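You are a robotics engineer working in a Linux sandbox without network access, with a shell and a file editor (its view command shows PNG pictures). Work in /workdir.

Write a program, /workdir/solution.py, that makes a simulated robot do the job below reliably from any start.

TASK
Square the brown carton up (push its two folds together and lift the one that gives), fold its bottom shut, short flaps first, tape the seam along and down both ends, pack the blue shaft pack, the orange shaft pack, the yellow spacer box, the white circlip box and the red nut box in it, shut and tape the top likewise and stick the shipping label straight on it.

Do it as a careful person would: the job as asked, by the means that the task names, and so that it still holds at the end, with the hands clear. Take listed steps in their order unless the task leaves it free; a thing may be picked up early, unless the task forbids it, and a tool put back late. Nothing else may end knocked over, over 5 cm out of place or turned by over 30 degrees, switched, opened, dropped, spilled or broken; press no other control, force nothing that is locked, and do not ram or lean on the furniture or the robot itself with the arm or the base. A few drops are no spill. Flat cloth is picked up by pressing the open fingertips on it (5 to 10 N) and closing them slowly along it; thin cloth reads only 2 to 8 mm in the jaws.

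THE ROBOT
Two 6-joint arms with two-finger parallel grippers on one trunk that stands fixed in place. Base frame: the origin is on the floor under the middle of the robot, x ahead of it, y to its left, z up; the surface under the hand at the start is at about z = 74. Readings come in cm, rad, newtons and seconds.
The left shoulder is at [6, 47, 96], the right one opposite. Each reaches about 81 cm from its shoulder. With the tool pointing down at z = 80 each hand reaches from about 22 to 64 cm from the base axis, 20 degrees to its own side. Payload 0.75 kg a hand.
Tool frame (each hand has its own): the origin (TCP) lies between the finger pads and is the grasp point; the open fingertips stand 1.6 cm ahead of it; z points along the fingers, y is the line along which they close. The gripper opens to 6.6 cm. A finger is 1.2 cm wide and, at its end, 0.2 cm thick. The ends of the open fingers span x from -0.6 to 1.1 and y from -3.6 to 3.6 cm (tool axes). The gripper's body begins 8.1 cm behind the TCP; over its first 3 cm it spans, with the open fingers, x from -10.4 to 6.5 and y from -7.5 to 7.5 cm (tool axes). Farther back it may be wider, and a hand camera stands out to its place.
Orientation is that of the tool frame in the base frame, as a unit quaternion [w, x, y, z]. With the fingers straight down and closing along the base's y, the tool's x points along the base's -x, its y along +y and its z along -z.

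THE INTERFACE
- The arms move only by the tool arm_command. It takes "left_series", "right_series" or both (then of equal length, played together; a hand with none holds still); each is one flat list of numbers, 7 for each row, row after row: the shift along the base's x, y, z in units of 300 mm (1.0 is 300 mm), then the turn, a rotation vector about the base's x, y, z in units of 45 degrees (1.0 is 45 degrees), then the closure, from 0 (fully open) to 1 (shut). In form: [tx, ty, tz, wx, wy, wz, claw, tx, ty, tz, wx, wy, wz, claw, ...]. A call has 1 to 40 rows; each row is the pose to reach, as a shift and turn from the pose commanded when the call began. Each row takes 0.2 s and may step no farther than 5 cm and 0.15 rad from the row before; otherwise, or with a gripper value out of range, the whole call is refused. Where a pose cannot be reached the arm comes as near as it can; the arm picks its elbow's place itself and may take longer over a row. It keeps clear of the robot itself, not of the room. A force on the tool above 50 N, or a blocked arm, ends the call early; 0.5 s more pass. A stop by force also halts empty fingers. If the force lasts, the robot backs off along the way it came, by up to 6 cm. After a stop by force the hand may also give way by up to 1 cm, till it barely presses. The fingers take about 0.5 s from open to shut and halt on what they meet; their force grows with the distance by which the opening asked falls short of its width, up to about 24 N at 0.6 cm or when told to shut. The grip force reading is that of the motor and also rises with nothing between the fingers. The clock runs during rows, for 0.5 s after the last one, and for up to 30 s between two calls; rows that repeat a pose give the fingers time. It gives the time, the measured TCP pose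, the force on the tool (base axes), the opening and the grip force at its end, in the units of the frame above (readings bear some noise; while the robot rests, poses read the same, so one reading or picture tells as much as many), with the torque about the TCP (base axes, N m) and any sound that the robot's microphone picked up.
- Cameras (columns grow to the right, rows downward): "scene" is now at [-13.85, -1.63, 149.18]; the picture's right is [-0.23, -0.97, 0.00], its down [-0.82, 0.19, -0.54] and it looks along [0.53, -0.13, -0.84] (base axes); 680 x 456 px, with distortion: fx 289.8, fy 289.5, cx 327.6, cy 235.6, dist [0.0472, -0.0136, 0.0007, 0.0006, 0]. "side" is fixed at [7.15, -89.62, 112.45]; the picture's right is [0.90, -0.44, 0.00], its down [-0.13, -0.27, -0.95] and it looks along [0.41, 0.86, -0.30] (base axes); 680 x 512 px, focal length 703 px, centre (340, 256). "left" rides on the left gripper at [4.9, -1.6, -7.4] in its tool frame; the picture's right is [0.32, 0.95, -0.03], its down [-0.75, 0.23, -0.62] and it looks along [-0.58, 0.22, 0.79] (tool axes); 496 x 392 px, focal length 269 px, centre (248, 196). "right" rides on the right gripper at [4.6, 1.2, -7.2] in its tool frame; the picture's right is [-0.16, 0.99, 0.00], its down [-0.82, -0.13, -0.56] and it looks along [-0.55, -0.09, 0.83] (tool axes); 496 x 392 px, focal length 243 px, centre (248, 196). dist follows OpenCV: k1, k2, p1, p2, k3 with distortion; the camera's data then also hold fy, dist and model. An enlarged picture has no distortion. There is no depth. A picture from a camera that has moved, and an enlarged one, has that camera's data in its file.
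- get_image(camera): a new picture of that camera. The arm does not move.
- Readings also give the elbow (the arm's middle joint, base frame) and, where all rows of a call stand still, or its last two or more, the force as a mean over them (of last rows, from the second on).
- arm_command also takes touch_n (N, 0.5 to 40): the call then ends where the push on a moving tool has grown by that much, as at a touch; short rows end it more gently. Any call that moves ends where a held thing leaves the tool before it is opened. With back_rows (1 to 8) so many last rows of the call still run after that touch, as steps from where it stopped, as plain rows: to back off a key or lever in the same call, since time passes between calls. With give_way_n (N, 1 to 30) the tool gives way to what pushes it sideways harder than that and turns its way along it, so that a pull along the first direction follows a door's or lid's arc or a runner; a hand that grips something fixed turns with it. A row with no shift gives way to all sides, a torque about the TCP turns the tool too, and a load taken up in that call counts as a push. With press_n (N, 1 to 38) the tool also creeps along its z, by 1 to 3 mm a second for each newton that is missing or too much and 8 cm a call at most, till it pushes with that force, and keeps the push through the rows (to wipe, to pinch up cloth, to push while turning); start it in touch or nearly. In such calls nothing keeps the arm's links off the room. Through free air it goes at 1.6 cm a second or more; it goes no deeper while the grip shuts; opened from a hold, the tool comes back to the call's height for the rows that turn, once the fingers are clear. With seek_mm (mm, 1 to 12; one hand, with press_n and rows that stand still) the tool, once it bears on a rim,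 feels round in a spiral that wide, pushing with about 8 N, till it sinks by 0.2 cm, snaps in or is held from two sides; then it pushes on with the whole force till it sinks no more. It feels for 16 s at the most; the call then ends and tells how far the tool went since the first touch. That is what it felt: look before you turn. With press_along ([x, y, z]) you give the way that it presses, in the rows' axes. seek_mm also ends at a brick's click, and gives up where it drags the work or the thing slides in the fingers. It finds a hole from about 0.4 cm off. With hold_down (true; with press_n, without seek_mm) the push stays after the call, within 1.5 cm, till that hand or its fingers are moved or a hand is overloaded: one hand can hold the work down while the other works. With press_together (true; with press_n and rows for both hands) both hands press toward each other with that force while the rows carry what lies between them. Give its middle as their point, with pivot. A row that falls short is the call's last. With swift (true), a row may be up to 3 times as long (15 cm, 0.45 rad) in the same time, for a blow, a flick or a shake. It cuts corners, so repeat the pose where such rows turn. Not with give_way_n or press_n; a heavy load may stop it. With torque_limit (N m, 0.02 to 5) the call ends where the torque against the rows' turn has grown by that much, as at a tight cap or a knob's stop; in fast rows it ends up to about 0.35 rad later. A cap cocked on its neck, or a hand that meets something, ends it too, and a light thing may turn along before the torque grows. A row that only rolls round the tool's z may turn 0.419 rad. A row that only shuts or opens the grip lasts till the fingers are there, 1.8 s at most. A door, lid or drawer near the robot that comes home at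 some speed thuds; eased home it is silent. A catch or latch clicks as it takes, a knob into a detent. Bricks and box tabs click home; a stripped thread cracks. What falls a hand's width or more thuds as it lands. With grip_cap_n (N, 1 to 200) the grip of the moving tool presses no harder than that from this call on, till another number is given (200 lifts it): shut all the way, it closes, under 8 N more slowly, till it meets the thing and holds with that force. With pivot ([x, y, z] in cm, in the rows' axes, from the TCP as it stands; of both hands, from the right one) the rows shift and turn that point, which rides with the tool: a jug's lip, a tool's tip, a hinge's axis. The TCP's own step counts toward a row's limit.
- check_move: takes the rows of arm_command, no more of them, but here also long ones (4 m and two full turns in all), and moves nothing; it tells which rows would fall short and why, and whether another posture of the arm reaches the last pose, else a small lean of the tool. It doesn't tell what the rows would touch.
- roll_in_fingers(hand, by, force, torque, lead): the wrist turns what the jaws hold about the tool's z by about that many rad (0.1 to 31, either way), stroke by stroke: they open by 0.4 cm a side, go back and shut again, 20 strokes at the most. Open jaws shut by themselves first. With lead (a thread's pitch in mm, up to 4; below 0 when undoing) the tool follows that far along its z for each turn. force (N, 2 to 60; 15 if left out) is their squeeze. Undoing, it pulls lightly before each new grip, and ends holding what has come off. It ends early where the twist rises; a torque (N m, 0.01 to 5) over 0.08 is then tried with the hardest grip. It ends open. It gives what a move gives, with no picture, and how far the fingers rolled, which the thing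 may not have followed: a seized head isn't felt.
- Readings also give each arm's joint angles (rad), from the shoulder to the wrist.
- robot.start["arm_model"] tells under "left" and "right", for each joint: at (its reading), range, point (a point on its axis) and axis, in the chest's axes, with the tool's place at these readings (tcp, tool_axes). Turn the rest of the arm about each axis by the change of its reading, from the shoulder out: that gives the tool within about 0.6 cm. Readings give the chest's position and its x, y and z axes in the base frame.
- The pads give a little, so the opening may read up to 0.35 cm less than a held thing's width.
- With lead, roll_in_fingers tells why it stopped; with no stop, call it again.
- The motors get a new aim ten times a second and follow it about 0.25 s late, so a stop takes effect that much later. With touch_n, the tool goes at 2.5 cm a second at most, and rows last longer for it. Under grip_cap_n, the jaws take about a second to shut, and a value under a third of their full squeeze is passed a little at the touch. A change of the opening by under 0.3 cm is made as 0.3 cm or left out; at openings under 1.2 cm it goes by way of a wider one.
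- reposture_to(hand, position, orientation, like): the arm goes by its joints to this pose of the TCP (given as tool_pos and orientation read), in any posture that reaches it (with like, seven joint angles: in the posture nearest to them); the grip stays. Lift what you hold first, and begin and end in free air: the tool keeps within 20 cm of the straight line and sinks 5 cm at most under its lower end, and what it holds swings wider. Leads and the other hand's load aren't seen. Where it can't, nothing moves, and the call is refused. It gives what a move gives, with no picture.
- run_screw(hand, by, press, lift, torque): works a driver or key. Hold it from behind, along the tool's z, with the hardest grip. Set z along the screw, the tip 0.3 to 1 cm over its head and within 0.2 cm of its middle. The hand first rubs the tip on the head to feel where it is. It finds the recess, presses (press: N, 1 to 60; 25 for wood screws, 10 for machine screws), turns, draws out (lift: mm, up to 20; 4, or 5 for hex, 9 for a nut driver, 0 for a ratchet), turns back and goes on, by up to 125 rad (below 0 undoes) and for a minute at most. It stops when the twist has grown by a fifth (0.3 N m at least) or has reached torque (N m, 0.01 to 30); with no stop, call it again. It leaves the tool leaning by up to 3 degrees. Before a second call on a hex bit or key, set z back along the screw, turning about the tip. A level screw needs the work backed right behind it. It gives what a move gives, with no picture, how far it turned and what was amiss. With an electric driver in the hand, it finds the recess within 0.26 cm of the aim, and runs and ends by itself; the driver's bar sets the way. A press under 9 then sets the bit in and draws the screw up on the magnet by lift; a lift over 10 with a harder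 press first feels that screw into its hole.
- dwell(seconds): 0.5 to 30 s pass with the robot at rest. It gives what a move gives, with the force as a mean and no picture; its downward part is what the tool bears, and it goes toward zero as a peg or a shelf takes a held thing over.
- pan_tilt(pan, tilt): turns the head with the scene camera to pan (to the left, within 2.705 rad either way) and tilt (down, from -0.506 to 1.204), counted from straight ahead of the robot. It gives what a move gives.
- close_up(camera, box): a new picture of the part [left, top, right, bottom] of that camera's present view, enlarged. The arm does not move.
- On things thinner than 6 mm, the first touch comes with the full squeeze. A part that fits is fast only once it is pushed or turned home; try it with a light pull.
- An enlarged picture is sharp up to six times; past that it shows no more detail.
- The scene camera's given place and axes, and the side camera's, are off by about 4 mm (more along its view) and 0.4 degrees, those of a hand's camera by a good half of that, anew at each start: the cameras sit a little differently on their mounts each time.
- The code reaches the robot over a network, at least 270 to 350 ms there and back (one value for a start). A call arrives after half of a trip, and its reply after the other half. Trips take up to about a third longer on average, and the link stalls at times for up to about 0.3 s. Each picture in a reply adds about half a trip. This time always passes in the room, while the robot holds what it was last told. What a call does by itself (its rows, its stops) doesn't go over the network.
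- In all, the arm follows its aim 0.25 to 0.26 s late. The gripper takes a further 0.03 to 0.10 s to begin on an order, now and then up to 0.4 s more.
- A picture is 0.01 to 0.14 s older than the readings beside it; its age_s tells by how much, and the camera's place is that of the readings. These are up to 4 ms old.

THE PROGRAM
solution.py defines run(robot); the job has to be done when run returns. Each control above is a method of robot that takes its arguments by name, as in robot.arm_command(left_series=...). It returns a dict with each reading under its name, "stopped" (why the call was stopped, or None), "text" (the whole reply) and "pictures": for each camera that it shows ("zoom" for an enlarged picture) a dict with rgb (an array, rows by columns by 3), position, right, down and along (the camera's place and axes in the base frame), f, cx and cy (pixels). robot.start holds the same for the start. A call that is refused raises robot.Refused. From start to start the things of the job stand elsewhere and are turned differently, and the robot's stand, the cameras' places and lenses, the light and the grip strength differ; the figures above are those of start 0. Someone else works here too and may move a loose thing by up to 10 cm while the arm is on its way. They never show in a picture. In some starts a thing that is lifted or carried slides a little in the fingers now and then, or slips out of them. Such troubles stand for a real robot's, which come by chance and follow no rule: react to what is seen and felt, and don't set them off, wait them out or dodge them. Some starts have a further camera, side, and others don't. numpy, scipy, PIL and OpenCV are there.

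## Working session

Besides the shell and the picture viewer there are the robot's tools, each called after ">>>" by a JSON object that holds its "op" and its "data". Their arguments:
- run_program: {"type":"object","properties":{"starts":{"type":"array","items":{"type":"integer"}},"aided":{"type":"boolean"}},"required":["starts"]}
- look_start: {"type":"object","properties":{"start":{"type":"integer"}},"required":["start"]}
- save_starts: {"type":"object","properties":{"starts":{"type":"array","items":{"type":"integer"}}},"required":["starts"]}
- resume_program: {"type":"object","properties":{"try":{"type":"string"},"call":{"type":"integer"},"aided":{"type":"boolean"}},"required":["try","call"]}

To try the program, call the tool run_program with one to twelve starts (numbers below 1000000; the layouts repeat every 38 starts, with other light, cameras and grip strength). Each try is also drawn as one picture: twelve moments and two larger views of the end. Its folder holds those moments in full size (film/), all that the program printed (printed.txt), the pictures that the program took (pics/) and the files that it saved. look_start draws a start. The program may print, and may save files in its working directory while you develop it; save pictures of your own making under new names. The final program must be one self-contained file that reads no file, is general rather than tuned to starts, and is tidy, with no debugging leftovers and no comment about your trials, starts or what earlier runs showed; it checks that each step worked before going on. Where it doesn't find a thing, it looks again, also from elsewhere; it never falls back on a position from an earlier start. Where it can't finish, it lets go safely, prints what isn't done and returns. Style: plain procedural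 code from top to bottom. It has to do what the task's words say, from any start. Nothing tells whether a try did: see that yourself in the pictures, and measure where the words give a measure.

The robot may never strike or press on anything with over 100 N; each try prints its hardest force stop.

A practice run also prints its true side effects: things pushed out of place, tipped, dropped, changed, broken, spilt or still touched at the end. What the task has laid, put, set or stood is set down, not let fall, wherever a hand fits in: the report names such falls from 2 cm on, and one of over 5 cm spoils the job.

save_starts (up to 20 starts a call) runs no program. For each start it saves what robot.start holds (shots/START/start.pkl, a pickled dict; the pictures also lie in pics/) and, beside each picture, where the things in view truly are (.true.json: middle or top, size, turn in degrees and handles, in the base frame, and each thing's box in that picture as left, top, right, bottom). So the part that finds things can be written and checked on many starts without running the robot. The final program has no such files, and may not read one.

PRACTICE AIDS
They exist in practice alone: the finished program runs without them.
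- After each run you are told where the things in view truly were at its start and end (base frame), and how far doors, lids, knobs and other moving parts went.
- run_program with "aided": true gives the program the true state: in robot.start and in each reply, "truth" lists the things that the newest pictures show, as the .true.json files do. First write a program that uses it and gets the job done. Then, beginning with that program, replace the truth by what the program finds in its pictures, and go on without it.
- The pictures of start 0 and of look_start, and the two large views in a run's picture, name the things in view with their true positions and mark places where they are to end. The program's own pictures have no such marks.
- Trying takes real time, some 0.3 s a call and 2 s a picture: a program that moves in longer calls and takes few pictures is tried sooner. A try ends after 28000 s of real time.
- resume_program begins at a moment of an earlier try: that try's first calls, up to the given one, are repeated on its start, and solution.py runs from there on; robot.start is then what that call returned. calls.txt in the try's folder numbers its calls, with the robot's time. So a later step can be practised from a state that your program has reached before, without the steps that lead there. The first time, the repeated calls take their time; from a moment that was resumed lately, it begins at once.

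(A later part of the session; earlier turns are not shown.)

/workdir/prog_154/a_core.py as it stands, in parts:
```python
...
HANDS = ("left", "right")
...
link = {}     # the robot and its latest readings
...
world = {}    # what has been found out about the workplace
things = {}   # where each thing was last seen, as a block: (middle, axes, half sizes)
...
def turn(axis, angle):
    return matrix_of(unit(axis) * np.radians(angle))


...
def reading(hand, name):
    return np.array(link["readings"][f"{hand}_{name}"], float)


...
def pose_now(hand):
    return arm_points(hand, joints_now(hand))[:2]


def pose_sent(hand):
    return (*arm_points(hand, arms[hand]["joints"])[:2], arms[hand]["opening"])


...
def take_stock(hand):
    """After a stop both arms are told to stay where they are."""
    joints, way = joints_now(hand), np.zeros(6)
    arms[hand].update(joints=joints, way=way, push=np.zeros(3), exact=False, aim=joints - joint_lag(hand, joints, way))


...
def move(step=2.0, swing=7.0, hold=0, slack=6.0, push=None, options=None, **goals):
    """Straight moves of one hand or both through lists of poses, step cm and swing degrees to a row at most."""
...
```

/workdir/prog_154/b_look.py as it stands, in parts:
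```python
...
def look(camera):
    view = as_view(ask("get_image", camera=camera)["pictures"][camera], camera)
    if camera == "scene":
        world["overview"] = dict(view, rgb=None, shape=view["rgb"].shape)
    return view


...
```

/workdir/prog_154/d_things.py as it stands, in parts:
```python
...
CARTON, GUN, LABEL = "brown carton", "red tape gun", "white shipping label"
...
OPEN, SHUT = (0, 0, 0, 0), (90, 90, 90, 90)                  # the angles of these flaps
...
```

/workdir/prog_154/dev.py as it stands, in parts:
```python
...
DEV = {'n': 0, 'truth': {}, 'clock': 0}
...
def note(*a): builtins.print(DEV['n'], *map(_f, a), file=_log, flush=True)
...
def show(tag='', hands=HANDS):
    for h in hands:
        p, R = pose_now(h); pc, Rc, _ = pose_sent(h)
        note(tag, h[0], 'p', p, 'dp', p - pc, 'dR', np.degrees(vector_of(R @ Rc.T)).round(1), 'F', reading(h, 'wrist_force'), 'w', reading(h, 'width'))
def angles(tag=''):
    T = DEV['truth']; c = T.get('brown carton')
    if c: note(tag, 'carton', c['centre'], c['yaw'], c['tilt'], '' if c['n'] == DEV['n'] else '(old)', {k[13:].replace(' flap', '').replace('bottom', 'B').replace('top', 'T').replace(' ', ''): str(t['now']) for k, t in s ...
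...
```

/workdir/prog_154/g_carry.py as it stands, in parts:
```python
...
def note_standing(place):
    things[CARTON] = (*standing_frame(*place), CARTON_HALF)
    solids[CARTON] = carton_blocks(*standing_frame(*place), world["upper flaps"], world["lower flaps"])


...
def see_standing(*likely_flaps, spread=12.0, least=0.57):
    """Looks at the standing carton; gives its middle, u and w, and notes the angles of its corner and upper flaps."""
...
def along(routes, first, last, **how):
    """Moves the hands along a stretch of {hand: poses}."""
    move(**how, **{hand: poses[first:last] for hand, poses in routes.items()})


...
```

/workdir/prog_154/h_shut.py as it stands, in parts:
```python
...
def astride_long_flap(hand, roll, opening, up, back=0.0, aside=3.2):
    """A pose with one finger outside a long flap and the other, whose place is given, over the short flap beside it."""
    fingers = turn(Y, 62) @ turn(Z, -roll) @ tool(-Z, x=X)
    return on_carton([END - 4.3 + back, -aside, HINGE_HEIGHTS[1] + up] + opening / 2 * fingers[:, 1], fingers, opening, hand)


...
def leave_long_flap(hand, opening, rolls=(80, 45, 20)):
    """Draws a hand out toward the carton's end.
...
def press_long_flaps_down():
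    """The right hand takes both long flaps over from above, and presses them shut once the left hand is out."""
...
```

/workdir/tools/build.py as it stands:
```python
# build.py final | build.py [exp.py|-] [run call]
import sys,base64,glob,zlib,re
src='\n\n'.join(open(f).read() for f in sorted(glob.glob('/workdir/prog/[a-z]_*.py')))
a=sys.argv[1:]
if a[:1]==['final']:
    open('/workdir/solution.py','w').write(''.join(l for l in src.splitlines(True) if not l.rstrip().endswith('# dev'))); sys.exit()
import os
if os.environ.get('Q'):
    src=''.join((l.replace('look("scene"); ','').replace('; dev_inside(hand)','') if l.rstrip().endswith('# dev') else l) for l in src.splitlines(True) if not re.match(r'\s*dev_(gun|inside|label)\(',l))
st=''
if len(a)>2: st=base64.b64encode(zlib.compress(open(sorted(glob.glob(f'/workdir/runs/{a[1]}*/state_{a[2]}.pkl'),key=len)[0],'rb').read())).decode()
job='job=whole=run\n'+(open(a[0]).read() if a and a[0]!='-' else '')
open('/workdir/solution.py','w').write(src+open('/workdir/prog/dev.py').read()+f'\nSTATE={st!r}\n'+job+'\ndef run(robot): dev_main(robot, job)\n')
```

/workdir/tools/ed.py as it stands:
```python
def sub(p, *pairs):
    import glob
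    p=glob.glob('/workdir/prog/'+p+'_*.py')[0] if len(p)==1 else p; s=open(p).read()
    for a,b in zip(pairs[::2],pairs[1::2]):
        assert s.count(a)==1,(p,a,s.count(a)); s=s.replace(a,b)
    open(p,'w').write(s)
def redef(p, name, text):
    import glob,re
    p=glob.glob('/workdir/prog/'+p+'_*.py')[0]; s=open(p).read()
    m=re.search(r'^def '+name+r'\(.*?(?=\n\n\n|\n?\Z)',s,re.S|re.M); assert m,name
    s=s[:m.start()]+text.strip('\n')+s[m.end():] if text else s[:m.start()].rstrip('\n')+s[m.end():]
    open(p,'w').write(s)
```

```bash
cd /workdir && grep -v ' S ' runs/157_start177/log.txt | cut -c1-170 | head -40; grep -c ' S ' runs/157_start177/log.txt; grep ' S ' runs/157_start177/log.txt | awk '$NF>0.8'
```

```text
266 freed (1.64 1.57)
274 freed (1.47 0.92)
288 freed (0.53 0.54)
306 EASED left 6.00 (0) 0.25
308 freed (1.17 1.43)
308 EASED left 6.00 (0) 5.25
320 at [34.77 -4.08 88.35] -61.47
328 freed (1.52 2.04)
348 freed (0.45 0.26)
374 freed (0.52 0.77)
386 at [35.87 -1.13 88.35] -77.58
389 ! (stopped in row 12 (right hand): the held thing left the tool; the commanded pose is now the measured one)
395 freed (2.93 4.11)
403 freed (0.22 1.19)
411 freed (1.28 1.66)
419 freed (1.34 2.27)
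434 ! (stopped in row 11 (left hand): the held thing left the tool; the commanded pose is now the measured one)
457 at [26.77 -3.08 88.35] -85.60
507 freed (1.56 1.62)
521 freed (0.28 0.58)
521 at [27.62 -6.73 88.35] -82.87
560 ! (stopped in row 10 (left hand): the held thing left the tool; the commanded pose is now the measured one)
580 ! (stopped in row 12 (right hand): the held thing left the tool; the commanded pose is now the measured one)
586 freed (1.49 2.30)
586 at [ 28.12 -12.43  88.35] -80.33
625 ! (stopped in row 12 (left hand): the held thing left the tool; the commanded pose is now the measured one)
631 freed (0.46 0.53)
649 at [29.27 -8.48 88.35] -75.81
649 CKPT end t 1355.80 cpu 6.67
120
264 S l 12.00 12.00 0.00 2.20 3.76 3.48 62.00 2.58 1.56
264 S r 12.00 12.00 0.00 2.20 3.74 3.28 62.00 2.01 1.66
272 S l 6.00 6.00 0.00 2.20 4.36 3.28 62.00 2.55 1.94
272 S r 6.00 6.00 0.00 2.20 3.59 3.45 62.00 2.24 1.65
280 S l 6.00 6.00 0.00 2.20 3.55 3.22 62.00 2.51 0.84
280 S r 6.00 6.00 0.00 2.20 3.24 3.18 62.00 2.09 0.83
286 S l 22.00 22.00 0.00 2.20 3.47 3.43 62.00 2.47 1.28
286 S r 22.00 22.00 0.00 2.20 3.50 3.24 62.00 1.90 1.44
294 S r 6.00 6.00 0.00 2.20 4.30 3.28 62.00 2.36 0.82
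306 S l 6.00 6.00 0.00 2.20 4.12 3.44 62.00 2.74 1.00
306 S r 6.00 6.00 0.00 2.20 4.10 3.54 62.00 2.17 1.49
326 S l 12.00 12.00 0.00 2.20 3.92 3.43 62.00 2.74 1.01
326 S r 12.00 12.00 0.00 2.20 3.27 3.47 62.00 2.05 1.35
346 S l 6.00 6.00 0.00 2.20 3.85 3.09 62.00 2.24 1.12
372 S l 22.00 22.00 0.00 2.20 4.65 3.48 62.00 2.39 0.99
372 S r 22.00 22.00 0.00 2.20 4.59 3.36 62.00 2.28 1.08
393 S l 6.00 6.00 0.00 2.20 3.32 3.18 62.00 2.28 1.35
393 S r 6.00 6.00 0.00 2.20 3.01 3.08 62.00 2.13 1.24
401 S l 22.00 22.00 0.00 2.20 3.76 2.97 62.00 2.36 1.55
401 S r 22.00 22.00 0.00 2.20 4.14 3.17 62.00 1.94 1.83
409 S l 6.00 6.00 0.00 2.20 4.18 3.20 62.00 2.13 1.68
409 S r 6.00 6.00 0.00 2.20 4.56 3.34 62.00 2.05 1.14
417 S l 22.00 22.00 0.00 2.20 4.46 3.14 62.00 2.01 1.25
417 S r 22.00 22.00 0.00 2.20 3.98 3.04 62.00 4.52 1.58
431 S l 22.00 22.00 0.00 2.20 4.37 3.39 62.00 2.01 0.94
431 S r 22.00 22.00 0.00 2.20 3.23 3.16 62.00 3.38 0.97
439 S l 6.00 6.00 0.00 2.20 4.20 3.22 62.00 2.17 0.93
445 S l 12.00 12.00 0.00 2.20 4.31 3.16 62.00 2.05 0.89
463 S l 22.00 22.00 0.00 2.20 4.07 3.54 62.00 1.98 0.83
475 S l 22.00 22.00 0.00 2.20 4.41 3.11 62.00 1.94 0.99
475 S r 22.00 22.00 0.00 2.20 4.38 3.27 62.00 2.32 0.98
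505 S l 12.00 12.00 0.00 2.20 4.69 3.04 62.00 1.94 1.18
505 S r 12.00 12.00 0.00 2.20 4.78 3.43 62.00 2.13 1.03
519 S l 12.00 12.00 0.00 2.20 3.03 3.25 62.00 2.01 0.90
519 S r 12.00 12.00 0.00 2.20 4.75 3.10 62.00 3.50 1.13
539 S l 6.00 6.00 0.00 2.20 4.45 3.34 62.00 2.36 0.98
545 S r 12.00 12.00 0.00 2.20 3.67 3.23 62.00 2.20 0.88
565 S l 6.00 6.00 0.00 2.20 4.41 3.08 62.00 2.17 0.90
565 S r 6.00 6.00 0.00 2.20 3.14 3.57 62.00 3.19 0.96
584 S l 6.00 6.00 0.00 2.20 4.71 3.01 62.00 2.36 1.25
584 S r 6.00 6.00 0.00 2.20 3.92 3.00 62.00 2.20 1.46
592 S l 22.00 22.00 0.00 2.20 3.50 2.99 62.00 1.94 0.86
629 S l 6.00 6.00 0.00 2.20 4.23 3.01 62.00 2.05 1.58
629 S r 6.00 6.00 0.00 2.20 3.69 2.91 62.00 2.47 1.59
```

```bash
cd /workdir && cat > exp/dig6.py <<'E'
def snap(tag,h='right'):
    look('scene'); T=DEV['truth']; M,B,_=things[CARTON]; p,R=pose_now(h); pc,Rc,_=pose_sent(h); A=B@turn(Z,180*(h=='left'))
    f=T.get(f'brown carton {h} bottom flap'); c=T[CARTON]
    note(tag,'flap',f['centre'],f['now'],f['n']==DEV['n'],'front',T['brown carton front bottom flap']['now'],c['centre'],'dp',((p-pc)@A),'F',(reading(h,'wrist_force')@A).round(0),reading(h,'width'))
def job(robot):
    hand='right'
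    for opening,up,back,P in ((3.2,0.7,0,8),(3.2,0.9,1.5,6),(6.6,1.3,1.5,0),(6.6,1.3,3,0)):
        move(step=0.3, swing=4, hold=1, push={hand: -P * Z}, **{hand: [astride_long_flap(hand, 80, opening, up, back)]}); snap(f'{opening} {up} {back}')
E
python3 tools/build.py exp/dig6.py 154_start177 250
```

```text
(no output)
```

>>> {"op": "resume_program", "data": {"try": "154_start177", "call": 250, "aided": true}}

```text
start 177: the program ran to its end; ended at 602 s after 8 calls; force stops 0; side effects: ct carton left bottom is still touched; ct carton back bottom is still touched; picture: runs/158_start177/film.png
truly, at the start (base frame, cm): brown carton middle [41.4, -7.2, 75.1], turned -65.0 degrees; blue shaft pack middle [70.2, -19.2, 76.2], turned 103.0 degrees; brown carton inside top [37.4, -9.1, 83.3], turned -65.0 degrees; orange shaft pack middle [64.6, 9.0, 76.2], turned 129.0 degrees; yellow spacer box middle [33.1, 22.7, 76.8], turned -73.0 degrees; white circlip box middle [47.1, 17.5, 76.8], turned -128.0 degrees; red nut box middle [45.2, 27.7, 76.8], turned -94.0 degrees; shipping label middle [58.1, 30.2, 82.3], turned -57.0 degrees; brown carton left bottom flap middle [31.2, -5.9, 75.8], turned to 0.0 degrees (shut 90.0, open 0.0); brown carton front bottom flap middle [33.1, -11.0, 75.1], turned to 0.0 degrees (shut 90.0, open 0.0); brown carton left wall middle [39.1, -2.2, 75.8], turned to 2.0 degrees (shut 90.0, open 0.0); brown carton left top flap middle [47.0, 1.5, 75.8], turned to 0.0 degrees (shut 90.0, open 0.0); brown carton back bottom flap middle [39.9, -25.5, 76.1], turned to 0.0 degrees (shut 90.0, open 0.0); brown carton front top flap middle [49.7, -3.3, 75.1], turned to 0.0 degrees (shut 90.0, open 0.0);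 brown carton back wall middle [48.2, -21.7, 76.1], turned to 178.0 degrees (shut 90.0, open 0.0); brown carton right bottom flap middle [42.5, -30.4, 75.4], turned to -0.0 degrees (shut 90.0, open 0.0)
truly, at the end (base frame, cm): brown carton middle [31.9, -21.6, 88.1], turned -53.0 degrees; blue shaft pack middle [70.2, -19.2, 76.2], turned 103.0 degrees; brown carton inside top [38.4, -16.7, 92.6], turned -53.0 degrees; orange shaft pack middle [64.6, 9.0, 76.2], turned 129.0 degrees; yellow spacer box middle [33.1, 22.7, 76.8], turned -73.0 degrees; white circlip box middle [47.1, 17.5, 76.8], turned -128.0 degrees; red nut box middle [45.2, 27.7, 76.8], turned -94.0 degrees; shipping label middle [58.1, 30.2, 82.3], turned -57.0 degrees; brown carton left bottom flap middle [32.6, -8.6, 92.6], turned to 93.3 degrees (shut 90.0, open 0.0); brown carton right bottom flap middle [43.9, -24.3, 92.9], turned to 88.5 degrees (shut 90.0, open 0.0); brown carton left wall middle [30.1, -5.4, 88.1], turned to 92.3 degrees (shut 90.0, open 0.0); brown carton back bottom flap middle [41.5, -13.6, 94.5], turned to 70.6 degrees (shut 90.0, open 0.0); brown carton right wall middle [46.4, -27.4, 88.1], turned to 92.3 degrees (shut 90.0, open 0.0); brown carton front bottom flap middle [33.8, -20.2, 96.5], turned to 36.0 degrees (shut 90.0, open 0.0); brown carton back wall middle [44.6, -11.3, 88.1], turned to 87.7 degrees (shut 90.0, open 0.0); brown carton left top flap middle [30.1, -5.5, 79.4], turned to -0.0 degrees (shut 90.0, open 0.0)
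truly, parts that move: brown carton left bottom flap turns from 90 (shut) to 0 (open) degrees: 0 at the start, -15.2 to 102 on the way, 93.3 at the end; brown carton front bottom flap turns from 90 (shut) to 0 (open) degrees: 0 at the start, -0.6 to 69.2 on the way, 36 at the end; brown carton left wall turns from 90 (shut) to 0 (open) degrees: 2 at the start, 2 to 98.9 on the way, 92.3 at the end; brown carton left top flap turns from 90 (shut) to 0 (open) degrees: 0 at the start, 0 to 0 on the way, -0 at the end; brown carton back bottom flap turns from 90 (shut) to 0 (open) degrees: 0 at the start, -1.1 to 70.6 on the way, 70.6 at the end; brown carton front top flap turns from 90 (shut) to 0 (open) degrees: 0 at the start, 0 to 0.2 on the way, 0.2 at the end; brown carton back wall turns from 90 (shut) to 0 (open) degrees: 178 at the start, 45 to 178 on the way, 87.7 at the end; brown carton right bottom flap turns from 90 (shut) to 0 (open) degrees: -0 at the start, -11.2 to 108.8 on the way, 88.5 at the end
```

```bash
cd /workdir && d=$(ls -dt runs/*_start177 | head -1); echo $d; cut -c1-190 $d/log.txt
```

```text
runs/158_start177
252 3.2 0.7 0 flap (43.70 -24.50 92.80) 89.30 True front 62.70 (31.70 -21.70 88.10) dp [-0.51 -0.03 -0.14] F [ 1. 12.  3.] 3.04
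254 3.2 0.9 1.5 flap (43.80 -24.30 92.90) 89.10 True front 61.40 (31.80 -21.60 88.10) dp [-0.61 -0.12 -0.3 ] F [-11. -10.   3.] 3.04
256 6.6 1.3 1.5 flap (43.90 -24.30 92.90) 88.50 True front 36.00 (31.90 -21.60 88.10) dp [-0.22 -0.26 -0.12] F [ 4.  5. -5.] 6.61
258 6.6 1.3 3 flap (43.90 -24.30 92.90) 88.50 True front 36.00 (31.90 -21.60 88.10) dp [-0.02 -0.   -0.02] F [-6. -9. -0.] 6.61
258 CKPT end t 601.60 cpu 0.59
```

```bash
cd /workdir
python3 - <<'E'
exec(open('/workdir/tools/ed.py').read())
redef('h','leave_long_flap','''def leave_long_flap(hand, opening, rolls=(80, 45, 20)):
    """Draws a hand out toward the carton's end. The jaws open only as it rises, or they would drive the lower finger into the card.

    A finger that has caught there stays behind or takes the carton along. It comes free when it is rolled.
    """
    for roll in rolls:
        if roll == 80:
            rows = [(3.2, 0.7), (3.2, 0.9, 1.5), (opening, 1.2, 1.8)]
        else:
            rows = [(opening, 0.35), (opening, 0.35), (opening, 0.7)]
        move(step=0.3, swing=4, push={hand: 0 * Z}, **{hand: [astride_long_flap(hand, roll, *row) for row in rows + [(opening, 1.2, 2.8)]]})
        with contextlib.suppress(Trouble):
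            see_standing(world["upper flaps"], (45, 88, 68, 90), (68, 88, 68, 90))
        behind = abs((pose_now(hand)[0] - astride_long_flap(hand, roll, opening, 1.2, 2.8)[0]) @ things[CARTON][1][:, 0])
        show("leaving", [hand]); note("behind", hand, behind)  # dev
        if behind < 1.4:
            break
        note("RETRY finger caught")  # dev
    move(step=1, **{hand: [astride_long_flap(hand, roll, opening, 1.2, 8)]})
''')
E
cat > exp/dig7.py <<'E'
def job(robot):
    if FIT:
        link['readings']={k:v for k,v in robot.start.items() if k.startswith(HANDS)}
        take_stock('right'); note_standing(np.array(FIT)); world['upper flaps']=(68,88,68,90)
        leave_long_flap('left',4.5); look('scene'); angles('out')
    else: press_long_flaps_down()
E
(echo 'FIT=None'; cat exp/dig7.py) > /tmp/e.py; Q=1 python3 tools/build.py /tmp/e.py 154_start177 250; grep -E '^2(1[5-9]|2[0-7]) (carton fit|CKPT|astride)' runs/154_start170/log.txt | cut -c1-90; grep -E '^3(0[5-9]|1[0-9]|2[0-2]) (carton fit|CKPT|astride)' runs/154_start952138/log.txt | cut -c1-90
```

```text
217 carton fit [ 39.17 -16.45 -54.47  92.14  69.82  89.99  68.83  90.  ] 0.97 0.74
217 CKPT  t 475.20 cpu 58.66
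220 carton fit [ 38.99 -16.36 -55.14  92.09  37.73  86.63  71.58  90.  ] 0.96 0.72
222 carton fit [ 38.97 -16.36 -55.15  92.03  35.43  86.35  71.55  90.  ] 0.96 0.77
224 astride carton (32.10 -21.30 88.30) -55.00 90  {backB:70.6 backT:3.2 backwall:88.1 fro
224 astride r p [ 41.44 -19.37  96.14] dp [0.02 0.16 0.7 ] dR [ 0.4  0.2 -0.7] F [ 2.5 -0.
227 carton fit [ 37.51 -13.83 -55.53  90.75  68.5   88.18  50.1   90.  ] 0.91 0.65
308 carton fit [ 37.15 -16.11 -54.86  91.85  72.4   90.04  69.44  90.  ] 0.92 0.70
308 CKPT  t 689.80 cpu 59.72
311 carton fit [ 36.93 -16.31 -55.05  92.72  43.47  87.62  70.69  90.  ] 0.89 0.65
314 carton fit [ 36.97 -16.1  -55.69  92.41  35.31  86.65  72.41  90.  ] 0.89 0.66
316 carton fit [ 36.94 -16.1  -55.74  92.15  36.61  87.2   72.55  90.  ] 0.90 0.72
319 astride carton (30.10 -20.90 87.50) -55.00 90  {backB:71.4 backwall:88.0 frontB:69.5 l
319 astride r p [ 39.32 -19.04  95.33] dp [-0.03  0.25  0.46] dR [ 0.5 -0.  -0.4] F [ 2.7 
322 carton fit [ 35.59 -13.44 -56.68  92.09  70.77  87.39  66.84  90.  ] 0.94 0.62
```

>>> {"op": "resume_program", "data": {"try": "154_start177", "call": 250}}

```text
start 177: the program ran to its end; ended at 622 s after 12 calls; force stops 0; side effects: ct carton back bottom is still touched; ct carton front bottom is still touched; picture: runs/159_start177/film.png
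truly, at the start (base frame, cm): brown carton middle [41.4, -7.2, 75.1], turned -65.0 degrees; blue shaft pack middle [70.2, -19.2, 76.2], turned 103.0 degrees; brown carton inside top [37.4, -9.1, 83.3], turned -65.0 degrees; orange shaft pack middle [64.6, 9.0, 76.2], turned 129.0 degrees; yellow spacer box middle [33.1, 22.7, 76.8], turned -73.0 degrees; white circlip box middle [47.1, 17.5, 76.8], turned -128.0 degrees; red nut box middle [45.2, 27.7, 76.8], turned -94.0 degrees; shipping label middle [58.1, 30.2, 82.3], turned -57.0 degrees; brown carton left bottom flap middle [31.2, -5.9, 75.8], turned to 0.0 degrees (shut 90.0, open 0.0); brown carton front bottom flap middle [33.1, -11.0, 75.1], turned to 0.0 degrees (shut 90.0, open 0.0); brown carton left wall middle [39.1, -2.2, 75.8], turned to 2.0 degrees (shut 90.0, open 0.0); brown carton left top flap middle [47.0, 1.5, 75.8], turned to 0.0 degrees (shut 90.0, open 0.0); brown carton back bottom flap middle [39.9, -25.5, 76.1], turned to 0.0 degrees (shut 90.0, open 0.0); brown carton front top flap middle [49.7, -3.3, 75.1], turned to 0.0 degrees (shut 90.0, open 0.0); brown carton back wall middle [48.2, -21.7, 76.1], turned to 178.0 degrees (shut 90.0, open 0.0); brown carton right bottom flap middle [42.5, -30.4, 75.4], turned to -0.0 degrees (shut 90.0, open 0.0)
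truly, at the end (base frame, cm): brown carton middle [31.6, -21.3, 88.1], turned -53.0 degrees; blue shaft pack middle [70.2, -19.2, 76.2], turned 103.0 degrees; brown carton inside top [38.1, -16.4, 92.6], turned -53.0 degrees; orange shaft pack middle [64.6, 9.0, 76.2], turned 129.0 degrees; yellow spacer box middle [33.1, 22.7, 76.8], turned -73.0 degrees; white circlip box middle [47.1, 17.5, 76.8], turned -128.0 degrees; red nut box middle [45.2, 27.7, 76.8], turned -94.0 degrees; shipping label middle [58.1, 30.2, 82.3], turned -57.0 degrees; brown carton right bottom flap middle [43.5, -23.9, 92.8], turned to 89.7 degrees (shut 90.0, open 0.0); brown carton front bottom flap middle [34.8, -18.8, 93.2], turned to 90.0 degrees (shut 90.0, open 0.0); brown carton back bottom flap middle [41.0, -13.4, 93.2], turned to 90.0 degrees (shut 90.0, open 0.0); brown carton left bottom flap middle [32.3, -8.3, 92.8], turned to 89.7 degrees (shut 90.0, open 0.0); brown carton left wall middle [29.7, -5.2, 88.1], turned to 92.3 degrees (shut 90.0, open 0.0); brown carton right wall middle [46.1, -27.1, 88.1], turned to 92.3 degrees (shut 90.0, open 0.0); brown carton back wall middle [44.3, -11.0, 88.1], turned to 87.7 degrees (shut 90.0, open 0.0); brown carton left top flap middle [29.7, -5.2, 79.4], turned to -0.0 degrees (shut 90.0, open 0.0)
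truly, parts that move: brown carton left bottom flap turns from 90 (shut) to 0 (open) degrees: 0 at the start, 0 to 93.3 on the way, 89.7 at the end; brown carton front bottom flap turns from 90 (shut) to 0 (open) degrees: 0 at the start, 0 to 90 on the way, 90 at the end; brown carton left wall turns from 90 (shut) to 0 (open) degrees: 2 at the start, 2 to 92.3 on the way, 92.3 at the end; brown carton left top flap turns from 90 (shut) to 0 (open) degrees: 0 at the start, 0 to 0 on the way, -0 at the end; brown carton back bottom flap turns from 90 (shut) to 0 (open) degrees: 0 at the start, 0 to 90 on the way, 90 at the end; brown carton front top flap turns from 90 (shut) to 0 (open) degrees: 0 at the start, 0 to 0 on the way, 0 at the end; brown carton back wall turns from 90 (shut) to 0 (open) degrees: 178 at the start, 87.7 to 178 on the way, 87.7 at the end; brown carton right bottom flap turns from 90 (shut) to 0 (open) degrees: -0 at the start, -0 to 89.7 on the way, 89.7 at the end
```

```bash
cd /workdir && d=$(ls -dt runs/*_start177 | head -1); echo $d; cut -c1-150 $d/log.txt
```

```text
runs/159_start177
252 carton fit [ 38.66 -16.4  -53.07  92.    34.76  89.47  71.13  90.  ] 1.00 0.75
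252  carton (32.00 -21.80 88.10) -53.00 90 (old) {}
252 leaving r p [ 42.17 -27.34  97.09] dp [ 0.01  0.05 -0.03] dR [ 0.1  0.2 -0.2] F [-10.1   1.    0.1] w 6.54
252 behind right 0.17
254 carton fit [ 38.66 -16.41 -53.12  92.04  35.21  80.35  71.16  90.  ] 1.00 0.79
254  carton (32.00 -21.80 88.10) -53.00 90 (old) {}
256 astride carton (32.00 -21.80 88.10) -53.00 90 (old) {}
256 astride r p [ 41.16 -19.32  95.97] dp [-0.06  0.17  0.53] dR [ 0.5  0.1 -0.5] F [ 3.2  0.  10.2] w 6.54
258 carton fit [ 38.37 -16.07 -53.01  91.94  69.84  87.81  67.88  90.  ] 1.00 0.67
258  carton (32.00 -21.80 88.10) -53.00 90 (old) {}
258 leaving l p [34.68 -5.39 96.03] dp [-0.15 -0.06 -0.17] dR [ 0.5  0.1 -0.2] F [ 5.4 -9.4 -4.4] w 4.48
258 behind left 0.41
259 fork out carton (32.00 -21.80 88.10) -53.00 90 (old) {}
261 held r p [ 40.69 -18.86  94.16] dp [-0.08  0.4   0.21] dR [ 1.1  0.1 -0.2] F [ 3.7 -0.2 16.3] w 6.54
262 carton fit [ 38.27 -16.09 -52.98  91.64  90.    90.    90.    90.  ] 1.00 0.78
262  carton (32.00 -21.80 88.10) -53.00 90 (old) {}
262 CKPT end t 620.80 cpu 3.26
```

```bash
cd /workdir && ls && wc -l prog/*.py && ls runs | tail -5
```

```text
__pycache__
exp
pics
prog
prog_095
prog_096
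prog_097
prog_105
prog_109
prog_110
prog_111
prog_117
prog_120
prog_123
prog_124
prog_134
prog_146
prog_151
prog_154
runs
shots
solution.py
src
st
start0
tools
v
   616 prog/a_core.py
    54 prog/b_look.py
   122 prog/c_outline.py
   215 prog/d_things.py
    93 prog/dev.py
   191 prog/e_calibrate.py
   239 prog/f_square.py
   147 prog/g_carry.py
   173 prog/h_shut.py
   181 prog/i_take.py
   208 prog/j_tape.py
    48 prog/k_flip.py
   495 prog/l_pack.py
   108 prog/m_label.py
    65 prog/n_run.py
  2955 total
156_start177
157_start177
158_start177
159_start177
dry26.pkl
```

```bash
cd /workdir && python3 tools/build.py final && python3 tools/lint.py; wc solution.py; grep -n "def leave_long_flap" -A45 solution.py
```

```text
unused top ['run']
twice []
undefined top x
undefined top y
undefined top i
undefined top j
undefined top across
undefined top way
undefined top grip
2802 lines; longest 157 over 140: 26
[]
triple blank 0
  2802  18137 140399 solution.py
1668:def leave_long_flap(hand, opening, rolls=(80, 45, 20)):
1669-    """Draws a hand out toward the carton's end. The jaws open only as it rises, or they would drive the lower finger into the card.
1670-
1671-    A finger that has caught there stays behind or takes the carton along. It comes free when it is rolled.
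1672-    """
1673-    for roll in rolls:
1674-        if roll == 80:
1675-            rows = [(3.2, 0.7), (3.2, 0.9, 1.5), (opening, 1.2, 1.8)]
1676-        else:
1677-            rows = [(opening, 0.35), (opening, 0.35), (opening, 0.7)]
1678-        move(step=0.3, swing=4, push={hand: 0 * Z}, **{hand: [astride_long_flap(hand, roll, *row) for row in rows + [(opening, 1.2, 2.8)]]})
1679-        with contextlib.suppress(Trouble):
1680-            see_standing(world["upper flaps"], (45, 88, 68, 90), (68, 88, 68, 90))
1681-        behind = abs((pose_now(hand)[0] - astride_long_flap(hand, roll, opening, 1.2, 2.8)[0]) @ things[CARTON][1][:, 0])
1682-        if behind < 1.4:
1683-            break
1684-    move(step=1, **{hand: [astride_long_flap(hand, roll, opening, 1.2, 8)]})
1685-
1686-
1687-def press_long_flaps_down():
1688-    """The right hand takes both long flaps over from above, and presses them shut once the left hand is out."""
1689-    leave_long_flap("right", 6.6)
1690-    see_standing((40, 88, 68, 90), (30, 86, 65, 90), (-25, 86, 68, 90))
1691-    if world["upper flaps"][0] < 20:
1692-        raise Trouble("the near flap has not come over")
1693-    route = [astride_seam("right", 45, up, 6.6, aside) for up, aside in ((10, 3.5), (6, 3), (5.2, 0), (1.5, -0.2))]
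1694-    travel("right", route)
1695-    move(step=0.8, right=route[1:])
1696-    leave_long_flap("left", 4.5)
1697-    move(step=0.5, right=[astride_seam("right", 45, 0.5, 6.6), astride_seam("right", 45, 0, 6.6)])
1698-    exert(right=-12 * Z)
1699-    if held_up_by("right") > 1.2:
1700-        raise Trouble("the flaps do not go down")
1701-    see_shut()
1702-
1703-
1704-def hold_shut():
1705-    """The left hand's pads hold the long flaps and the carton down."""
1706-    routes = come_to_carton(lambda: slanted_routes(astride_seam, (17, 19, 22, 26, 32), [(4,), (-0.1,)], ["left"]), see_shut)
1707-    along(routes, 1, None, step=0.8)
1708-    exert(left=-22 * Z)
1709-
1710-
1711-def fold_shut():
1712-    """Folds the short flaps in and the long ones over them. The left hand stays and holds these down."""
1713-    if world["upper flaps"][2] > 72:
```

>>> {"op": "run_program", "data": {"starts": [757433,803871,189071,494744,551061,768005,562237,231396,783484,921150,392231,519724], "aided": false}}

```text
start 757433: the program ran to its end; ended at 1789 s after 736 calls; force stops 0; side effects: none; picture: runs/160_start757433/film.png
truly, at the start (base frame, cm): brown carton middle [39.9, -7.1, 75.2], turned -85.0 degrees; blue shaft pack middle [64.0, -22.3, 76.3], turned 103.0 degrees; brown carton inside top [35.4, -7.5, 83.4], turned -85.0 degrees; orange shaft pack middle [62.1, 11.0, 76.3], turned -84.0 degrees; yellow spacer box middle [32.0, 18.1, 76.8], turned -3.0 degrees; white circlip box middle [37.8, 31.8, 76.8], turned 14.0 degrees; red nut box middle [44.1, 17.8, 76.8], turned -136.0 degrees; shipping label middle [49.2, 30.8, 82.4], turned -85.0 degrees; brown carton left bottom flap middle [30.6, -2.4, 75.9], turned to 0.0 degrees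 (shut 90.0, open 0.0); brown carton front bottom flap middle [30.8, -7.9, 75.2], turned to 0.0 degrees (shut 90.0, open 0.0); brown carton left wall middle [39.3, -1.6, 75.9], turned to 2.0 degrees (shut 90.0, open 0.0); brown carton left top flap middle [48.1, -0.8, 75.9], turned to 0.0 degrees (shut 90.0, open 0.0); brown carton front top flap middle [49.0, -6.2, 75.2], turned to 0.0 degrees (shut 90.0, open 0.0); brown carton back bottom flap middle [32.3, -23.9, 76.2], turned to 0.0 degrees (shut 90.0, open 0.0); brown carton back wall middle [41.4, -23.0, 76.2], turned to 178.0 degrees (shut 90.0, open 0.0); brown carton back top flap middle [50.5, -22.1, 76.2], turned to 0.0 degrees (shut 90.0, open 0.0)
truly, at the end (base frame, cm): brown carton middle [44.0, -12.1, 80.3], turned -52.0 degrees; blue shaft pack middle [35.5, -18.7, 77.2], turned -53.0 degrees; brown carton inside top [37.6, -17.1, 75.8], turned -52.0 degrees; orange shaft pack middle [39.5, -15.2, 77.3], turned -52.0 degrees; yellow spacer box middle [42.8, -24.0, 80.7], turned 128.0 degrees; white circlip box middle [32.1, -10.6, 80.7], turned 129.0 degrees; red nut box middle [37.4, -17.3, 80.7], turned 128.0 degrees; shipping label middle [40.4, -14.5, 85.5], turned -141.0 degrees; red tape gun middle [48.2, -52.5, 77.8], turned -1.0 degrees
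truly, parts that move: brown carton left bottom flap turns from 90 (shut) to 0 (open) degrees: 0 at the start, -15.3 to 104.9 on the way, 89.7 at the end; brown carton front bottom flap turns from 90 (shut) to 0 (open) degrees: 0 at the start, -0.3 to 90.3 on the way, 90 at the end; brown carton left wall turns from 90 (shut) to 0 (open) degrees: 2 at the start, 2 to 107.5 on the way, 91.9 at the end; brown carton left top flap turns from 90 (shut) to 0 (open) degrees: 0 at the start, -15.2 to 104.9 on the way, 89.9 at the end; brown carton front top flap turns from 90 (shut) to 0 (open) degrees: 0 at the start, -9.4 to 90.3 on the way, 90.2 at the end; brown carton back bottom flap turns from 90 (shut) to 0 (open) degrees: 0 at the start, -0.5 to 90.3 on the way, 90 at the end; brown carton back wall turns from 90 (shut) to 0 (open) degrees: 178 at the start, 45 to 178 on the way, 88.1 at the end; brown carton back top flap turns from 90 (shut) to 0 (open) degrees: 0 at the start, -9.5 to 90.3 on the way, 90.1 at the end
Trouble in packing the orange shaft pack: the orange shaft pack was moved.

start 803871: the program ran to its end; ended at 595 s after 404 calls; force stops 0; side effects: none; picture: runs/160_start803871/film.png
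truly, at the start (base frame, cm): brown carton middle [44.0, -22.2, 75.2], turned -111.0 degrees; blue shaft pack middle [67.8, -17.3, 76.2], turned -114.0 degrees; brown carton inside top [39.8, -20.6, 83.3], turned -111.0 degrees; orange shaft pack middle [58.6, -42.1, 76.2], turned -92.0 degrees; yellow spacer box middle [34.0, 0.0, 76.8], turned -98.0 degrees; white circlip box middle [43.8, 18.2, 76.6], turned -158.0 degrees; red nut box middle [44.5, 9.2, 76.6], turned -81.0 degrees; shipping label middle [59.4, 11.2, 82.3], turned -79.0 degrees; brown carton back wall middle [38.4, -37.1, 76.1], turned to 178.0 degrees (shut 90.0, open 0.0); brown carton back top flap middle [46.9, -40.4, 76.1], turned to 0.0 degrees (shut 90.0, open 0.0); brown carton right top flap middle [44.6, -45.4, 75.4], turned to -0.0 degrees (shut 90.0, open 0.0); brown carton right wall middle [36.4, -42.3, 75.4], turned to 2.0 degrees (shut 90.0, open 0.0); brown carton back bottom flap middle [29.8, -33.9, 76.1], turned to 0.0 degrees (shut 90.0, open 0.0); brown carton right bottom flap middle [28.3, -39.2, 75.4], turned to -0.0 degrees (shut 90.0, open 0.0); brown carton left bottom flap middle [37.8, -13.9, 75.8], turned to 0.0 degrees (shut 90.0, open 0.0); brown carton front top flap middle [52.6, -25.4, 75.2], turned to 0.0 degrees (shut 90.0, open 0.0)
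truly, at the end (base frame, cm): brown carton middle [44.0, -22.2, 75.2], turned -111.0 degrees; blue shaft pack middle [67.8, -17.3, 76.2], turned -114.0 degrees; brown carton inside top [39.8, -20.6, 83.3], turned -111.0 degrees; orange shaft pack middle [58.6, -42.1, 76.2], turned -92.0 degrees; yellow spacer box middle [34.0, 0.0, 76.8], turned -98.0 degrees; white circlip box middle [43.8, 18.2, 76.6], turned -158.0 degrees; red nut box middle [44.5, 9.2, 76.6], turned -81.0 degrees; shipping label middle [59.4, 11.2, 82.3], turned -79.0 degrees; red tape gun middle [41.3, -64.2, 77.7], turned 35.0 degrees; brown carton right wall middle [36.4, -42.3, 75.4], turned to 2.0 degrees (shut 90.0, open 0.0); brown carton right top flap middle [44.6, -45.4, 75.4], turned to -0.0 degrees (shut 90.0, open 0.0)
truly, parts that move: brown carton back wall turns from 90 (shut) to 0 (open) degrees: 178 at the start, 178 to 178 on the way, 178 at the end; brown carton back top flap turns from 90 (shut) to 0 (open) degrees: 0 at the start, 0 to 0 on the way, 0 at the end; brown carton right top flap turns from 90 (shut) to 0 (open) degrees: -0 at the start, -0 to -0 on the way, -0 at the end; brown carton right wall turns from 90 (shut) to 0 (open) degrees: 2 at the start, 2 to 2 on the way, 2 at the end; brown carton back bottom flap turns from 90 (shut) to 0 (open) degrees: 0 at the start, 0 to 0 on the way, 0 at the end; brown carton right bottom flap turns from 90 (shut) to 0 (open) degrees: -0 at the start, -0 to -0 on the way, -0 at the end; brown carton left bottom flap turns from 90 (shut) to 0 (open) degrees: 0 at the start, 0 to 0 on the way, 0 at the end; brown carton front top flap turns from 90 (shut) to 0 (open) degrees: 0 at the start, 0 to 0 on the way, 0 at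 the end
Trouble in finding the things: the red tape gun is not to be found.
Trouble in finding the things: the red tape gun is not to be found.
Trouble in finding the things: the red tape gun is not to be found.
Trouble in finding the things: the red tape gun is not to be found.
Trouble in finding the things: the red tape gun is not to be found.
Trouble in finding the things: the red tape gun is not to be found.
Trouble in finding the things: the red tape gun is not to be found.
Trouble in finding the things: the red tape gun is not to be found.
Not done: finding the things, making room, squaring the carton up, standing it on its top, laying the tape gun ready, bringing the carton to the taping place, shutting and taping its bottom, bringing it to the packing place, turning it over, spreading its flaps, packing the blue shaft pack, packing the orange shaft pack, packing the yellow spacer box, packing the white circlip box, packing the red nut box, bringing it back to the taping place, shutting and taping its top, putting the tape gun back, sticking the label on.

start 189071: the program ran to its end; ended at 2078 s after 856 calls; force stops 2, the hardest at 50 N; side effects: none; picture: runs/160_start189071/film.png
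truly, at the start (base frame, cm): blue shaft pack middle [67.6, 14.1, 74.7], turned -85.0 degrees; brown carton inside top [43.9, -5.6, 81.8], turned -93.0 degrees; orange shaft pack middle [69.9, -18.0, 74.7], turned -90.0 degrees; yellow spacer box middle [33.0, 18.1, 75.1], turned -167.0 degrees; white circlip box middle [37.0, 27.0, 75.1], turned -19.0 degrees; red nut box middle [37.2, 37.3, 75.1], turned 32.0 degrees; shipping label middle [50.6, 33.3, 80.8], turned -114.0 degrees; label feeder middle [53.0, 32.2, 77.0], turned -114.0 degrees; brown carton front bottom flap middle [39.2, -5.3, 73.6], turned to 0.0 degrees (shut 90.0, open 0.0); brown carton left bottom flap middle [39.9, 0.1, 74.3], turned to 0.0 degrees (shut 90.0, open 0.0); brown carton back bottom flap middle [38.5, -21.3, 74.6], turned to 0.0 degrees (shut 90.0, open 0.0); brown carton left wall middle [48.6, -0.3, 74.3], turned to 2.0 degrees (shut 90.0, open 0.0); brown carton right bottom flap middle [38.6, -26.8, 73.9], turned to -0.0 degrees (shut 90.0, open 0.0); brown carton back wall middle [47.6, -21.7, 74.6], turned to 178.0 degrees (shut 90.0, open 0.0); brown carton left top flap middle [57.3, -0.7, 74.3], turned to 0.0 degrees (shut 90.0, open 0.0); brown carton right wall middle [47.4, -27.3, 73.9], turned to 2.0 degrees (shut 90.0, open 0.0)
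truly, at the end (base frame, cm): brown carton middle [47.3, -10.9, 78.7], turned -52.0 degrees; blue shaft pack middle [42.9, -13.9, 75.6], turned -51.0 degrees; brown carton inside top [40.9, -16.0, 74.2], turned -52.0 degrees; orange shaft pack middle [38.9, -17.4, 75.6], turned -53.0 degrees; yellow spacer box middle [35.9, -9.0, 78.8], turned -53.0 degrees; white circlip box middle [46.3, -22.7, 78.8], turned 128.0 degrees; red nut box middle [41.1, -15.9, 78.8], turned -51.0 degrees; shipping label middle [43.8, -13.4, 84.0], turned -141.0 degrees
truly, parts that move: brown carton front bottom flap turns from 90 (shut) to 0 (open) degrees: 0 at the start, -1.4 to 90.3 on the way, 90 at the end; brown carton left bottom flap turns from 90 (shut) to 0 (open) degrees: 0 at the start, -14.2 to 104.6 on the way, 89.7 at the end; brown carton back bottom flap turns from 90 (shut) to 0 (open) degrees: 0 at the start, -1.5 to 90.3 on the way, 90 at the end; brown carton left wall turns from 90 (shut) to 0 (open) degrees: 2 at the start, 2 to 98.3 on the way, 91.9 at the end; brown carton right bottom flap turns from 90 (shut) to 0 (open) degrees: -0 at the start, -10 to 108.3 on the way, 89.7 at the end; brown carton back wall turns from 90 (shut) to 0 (open) degrees: 178 at the start, 45 to 178 on the way, 88.1 at the end; brown carton left top flap turns from 90 (shut) to 0 (open) degrees: 0 at the start, -14.9 to 105.7 on the way, 89.9 at the end; brown carton right wall turns from 90 (shut) to 0 (open) degrees: 2 at the start, 2 to 135 on the way, 91.9 at the end
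Trouble in making room: the yellow spacer box was moved.
Trouble in shutting and taping its bottom: stopped in row 4 (right hand): the force on the tool passed its limit at 50 N (the readings are from after the stop); the commanded pose is now the measured one.
While clearing the hands: stopped in row 4 (right hand): the force on the tool passed its limit at 50 N (the readings are from after the stop); the commanded pose is now the measured one.
Trouble in packing the orange shaft pack: stopped in row 6 (right hand): the held thing left the tool; the commanded pose is now the measured one.

start 494744: the program ran to its end; ended at 2074 s after 866 calls; force stops 0; side effects: none; picture: runs/160_start494744/film.png
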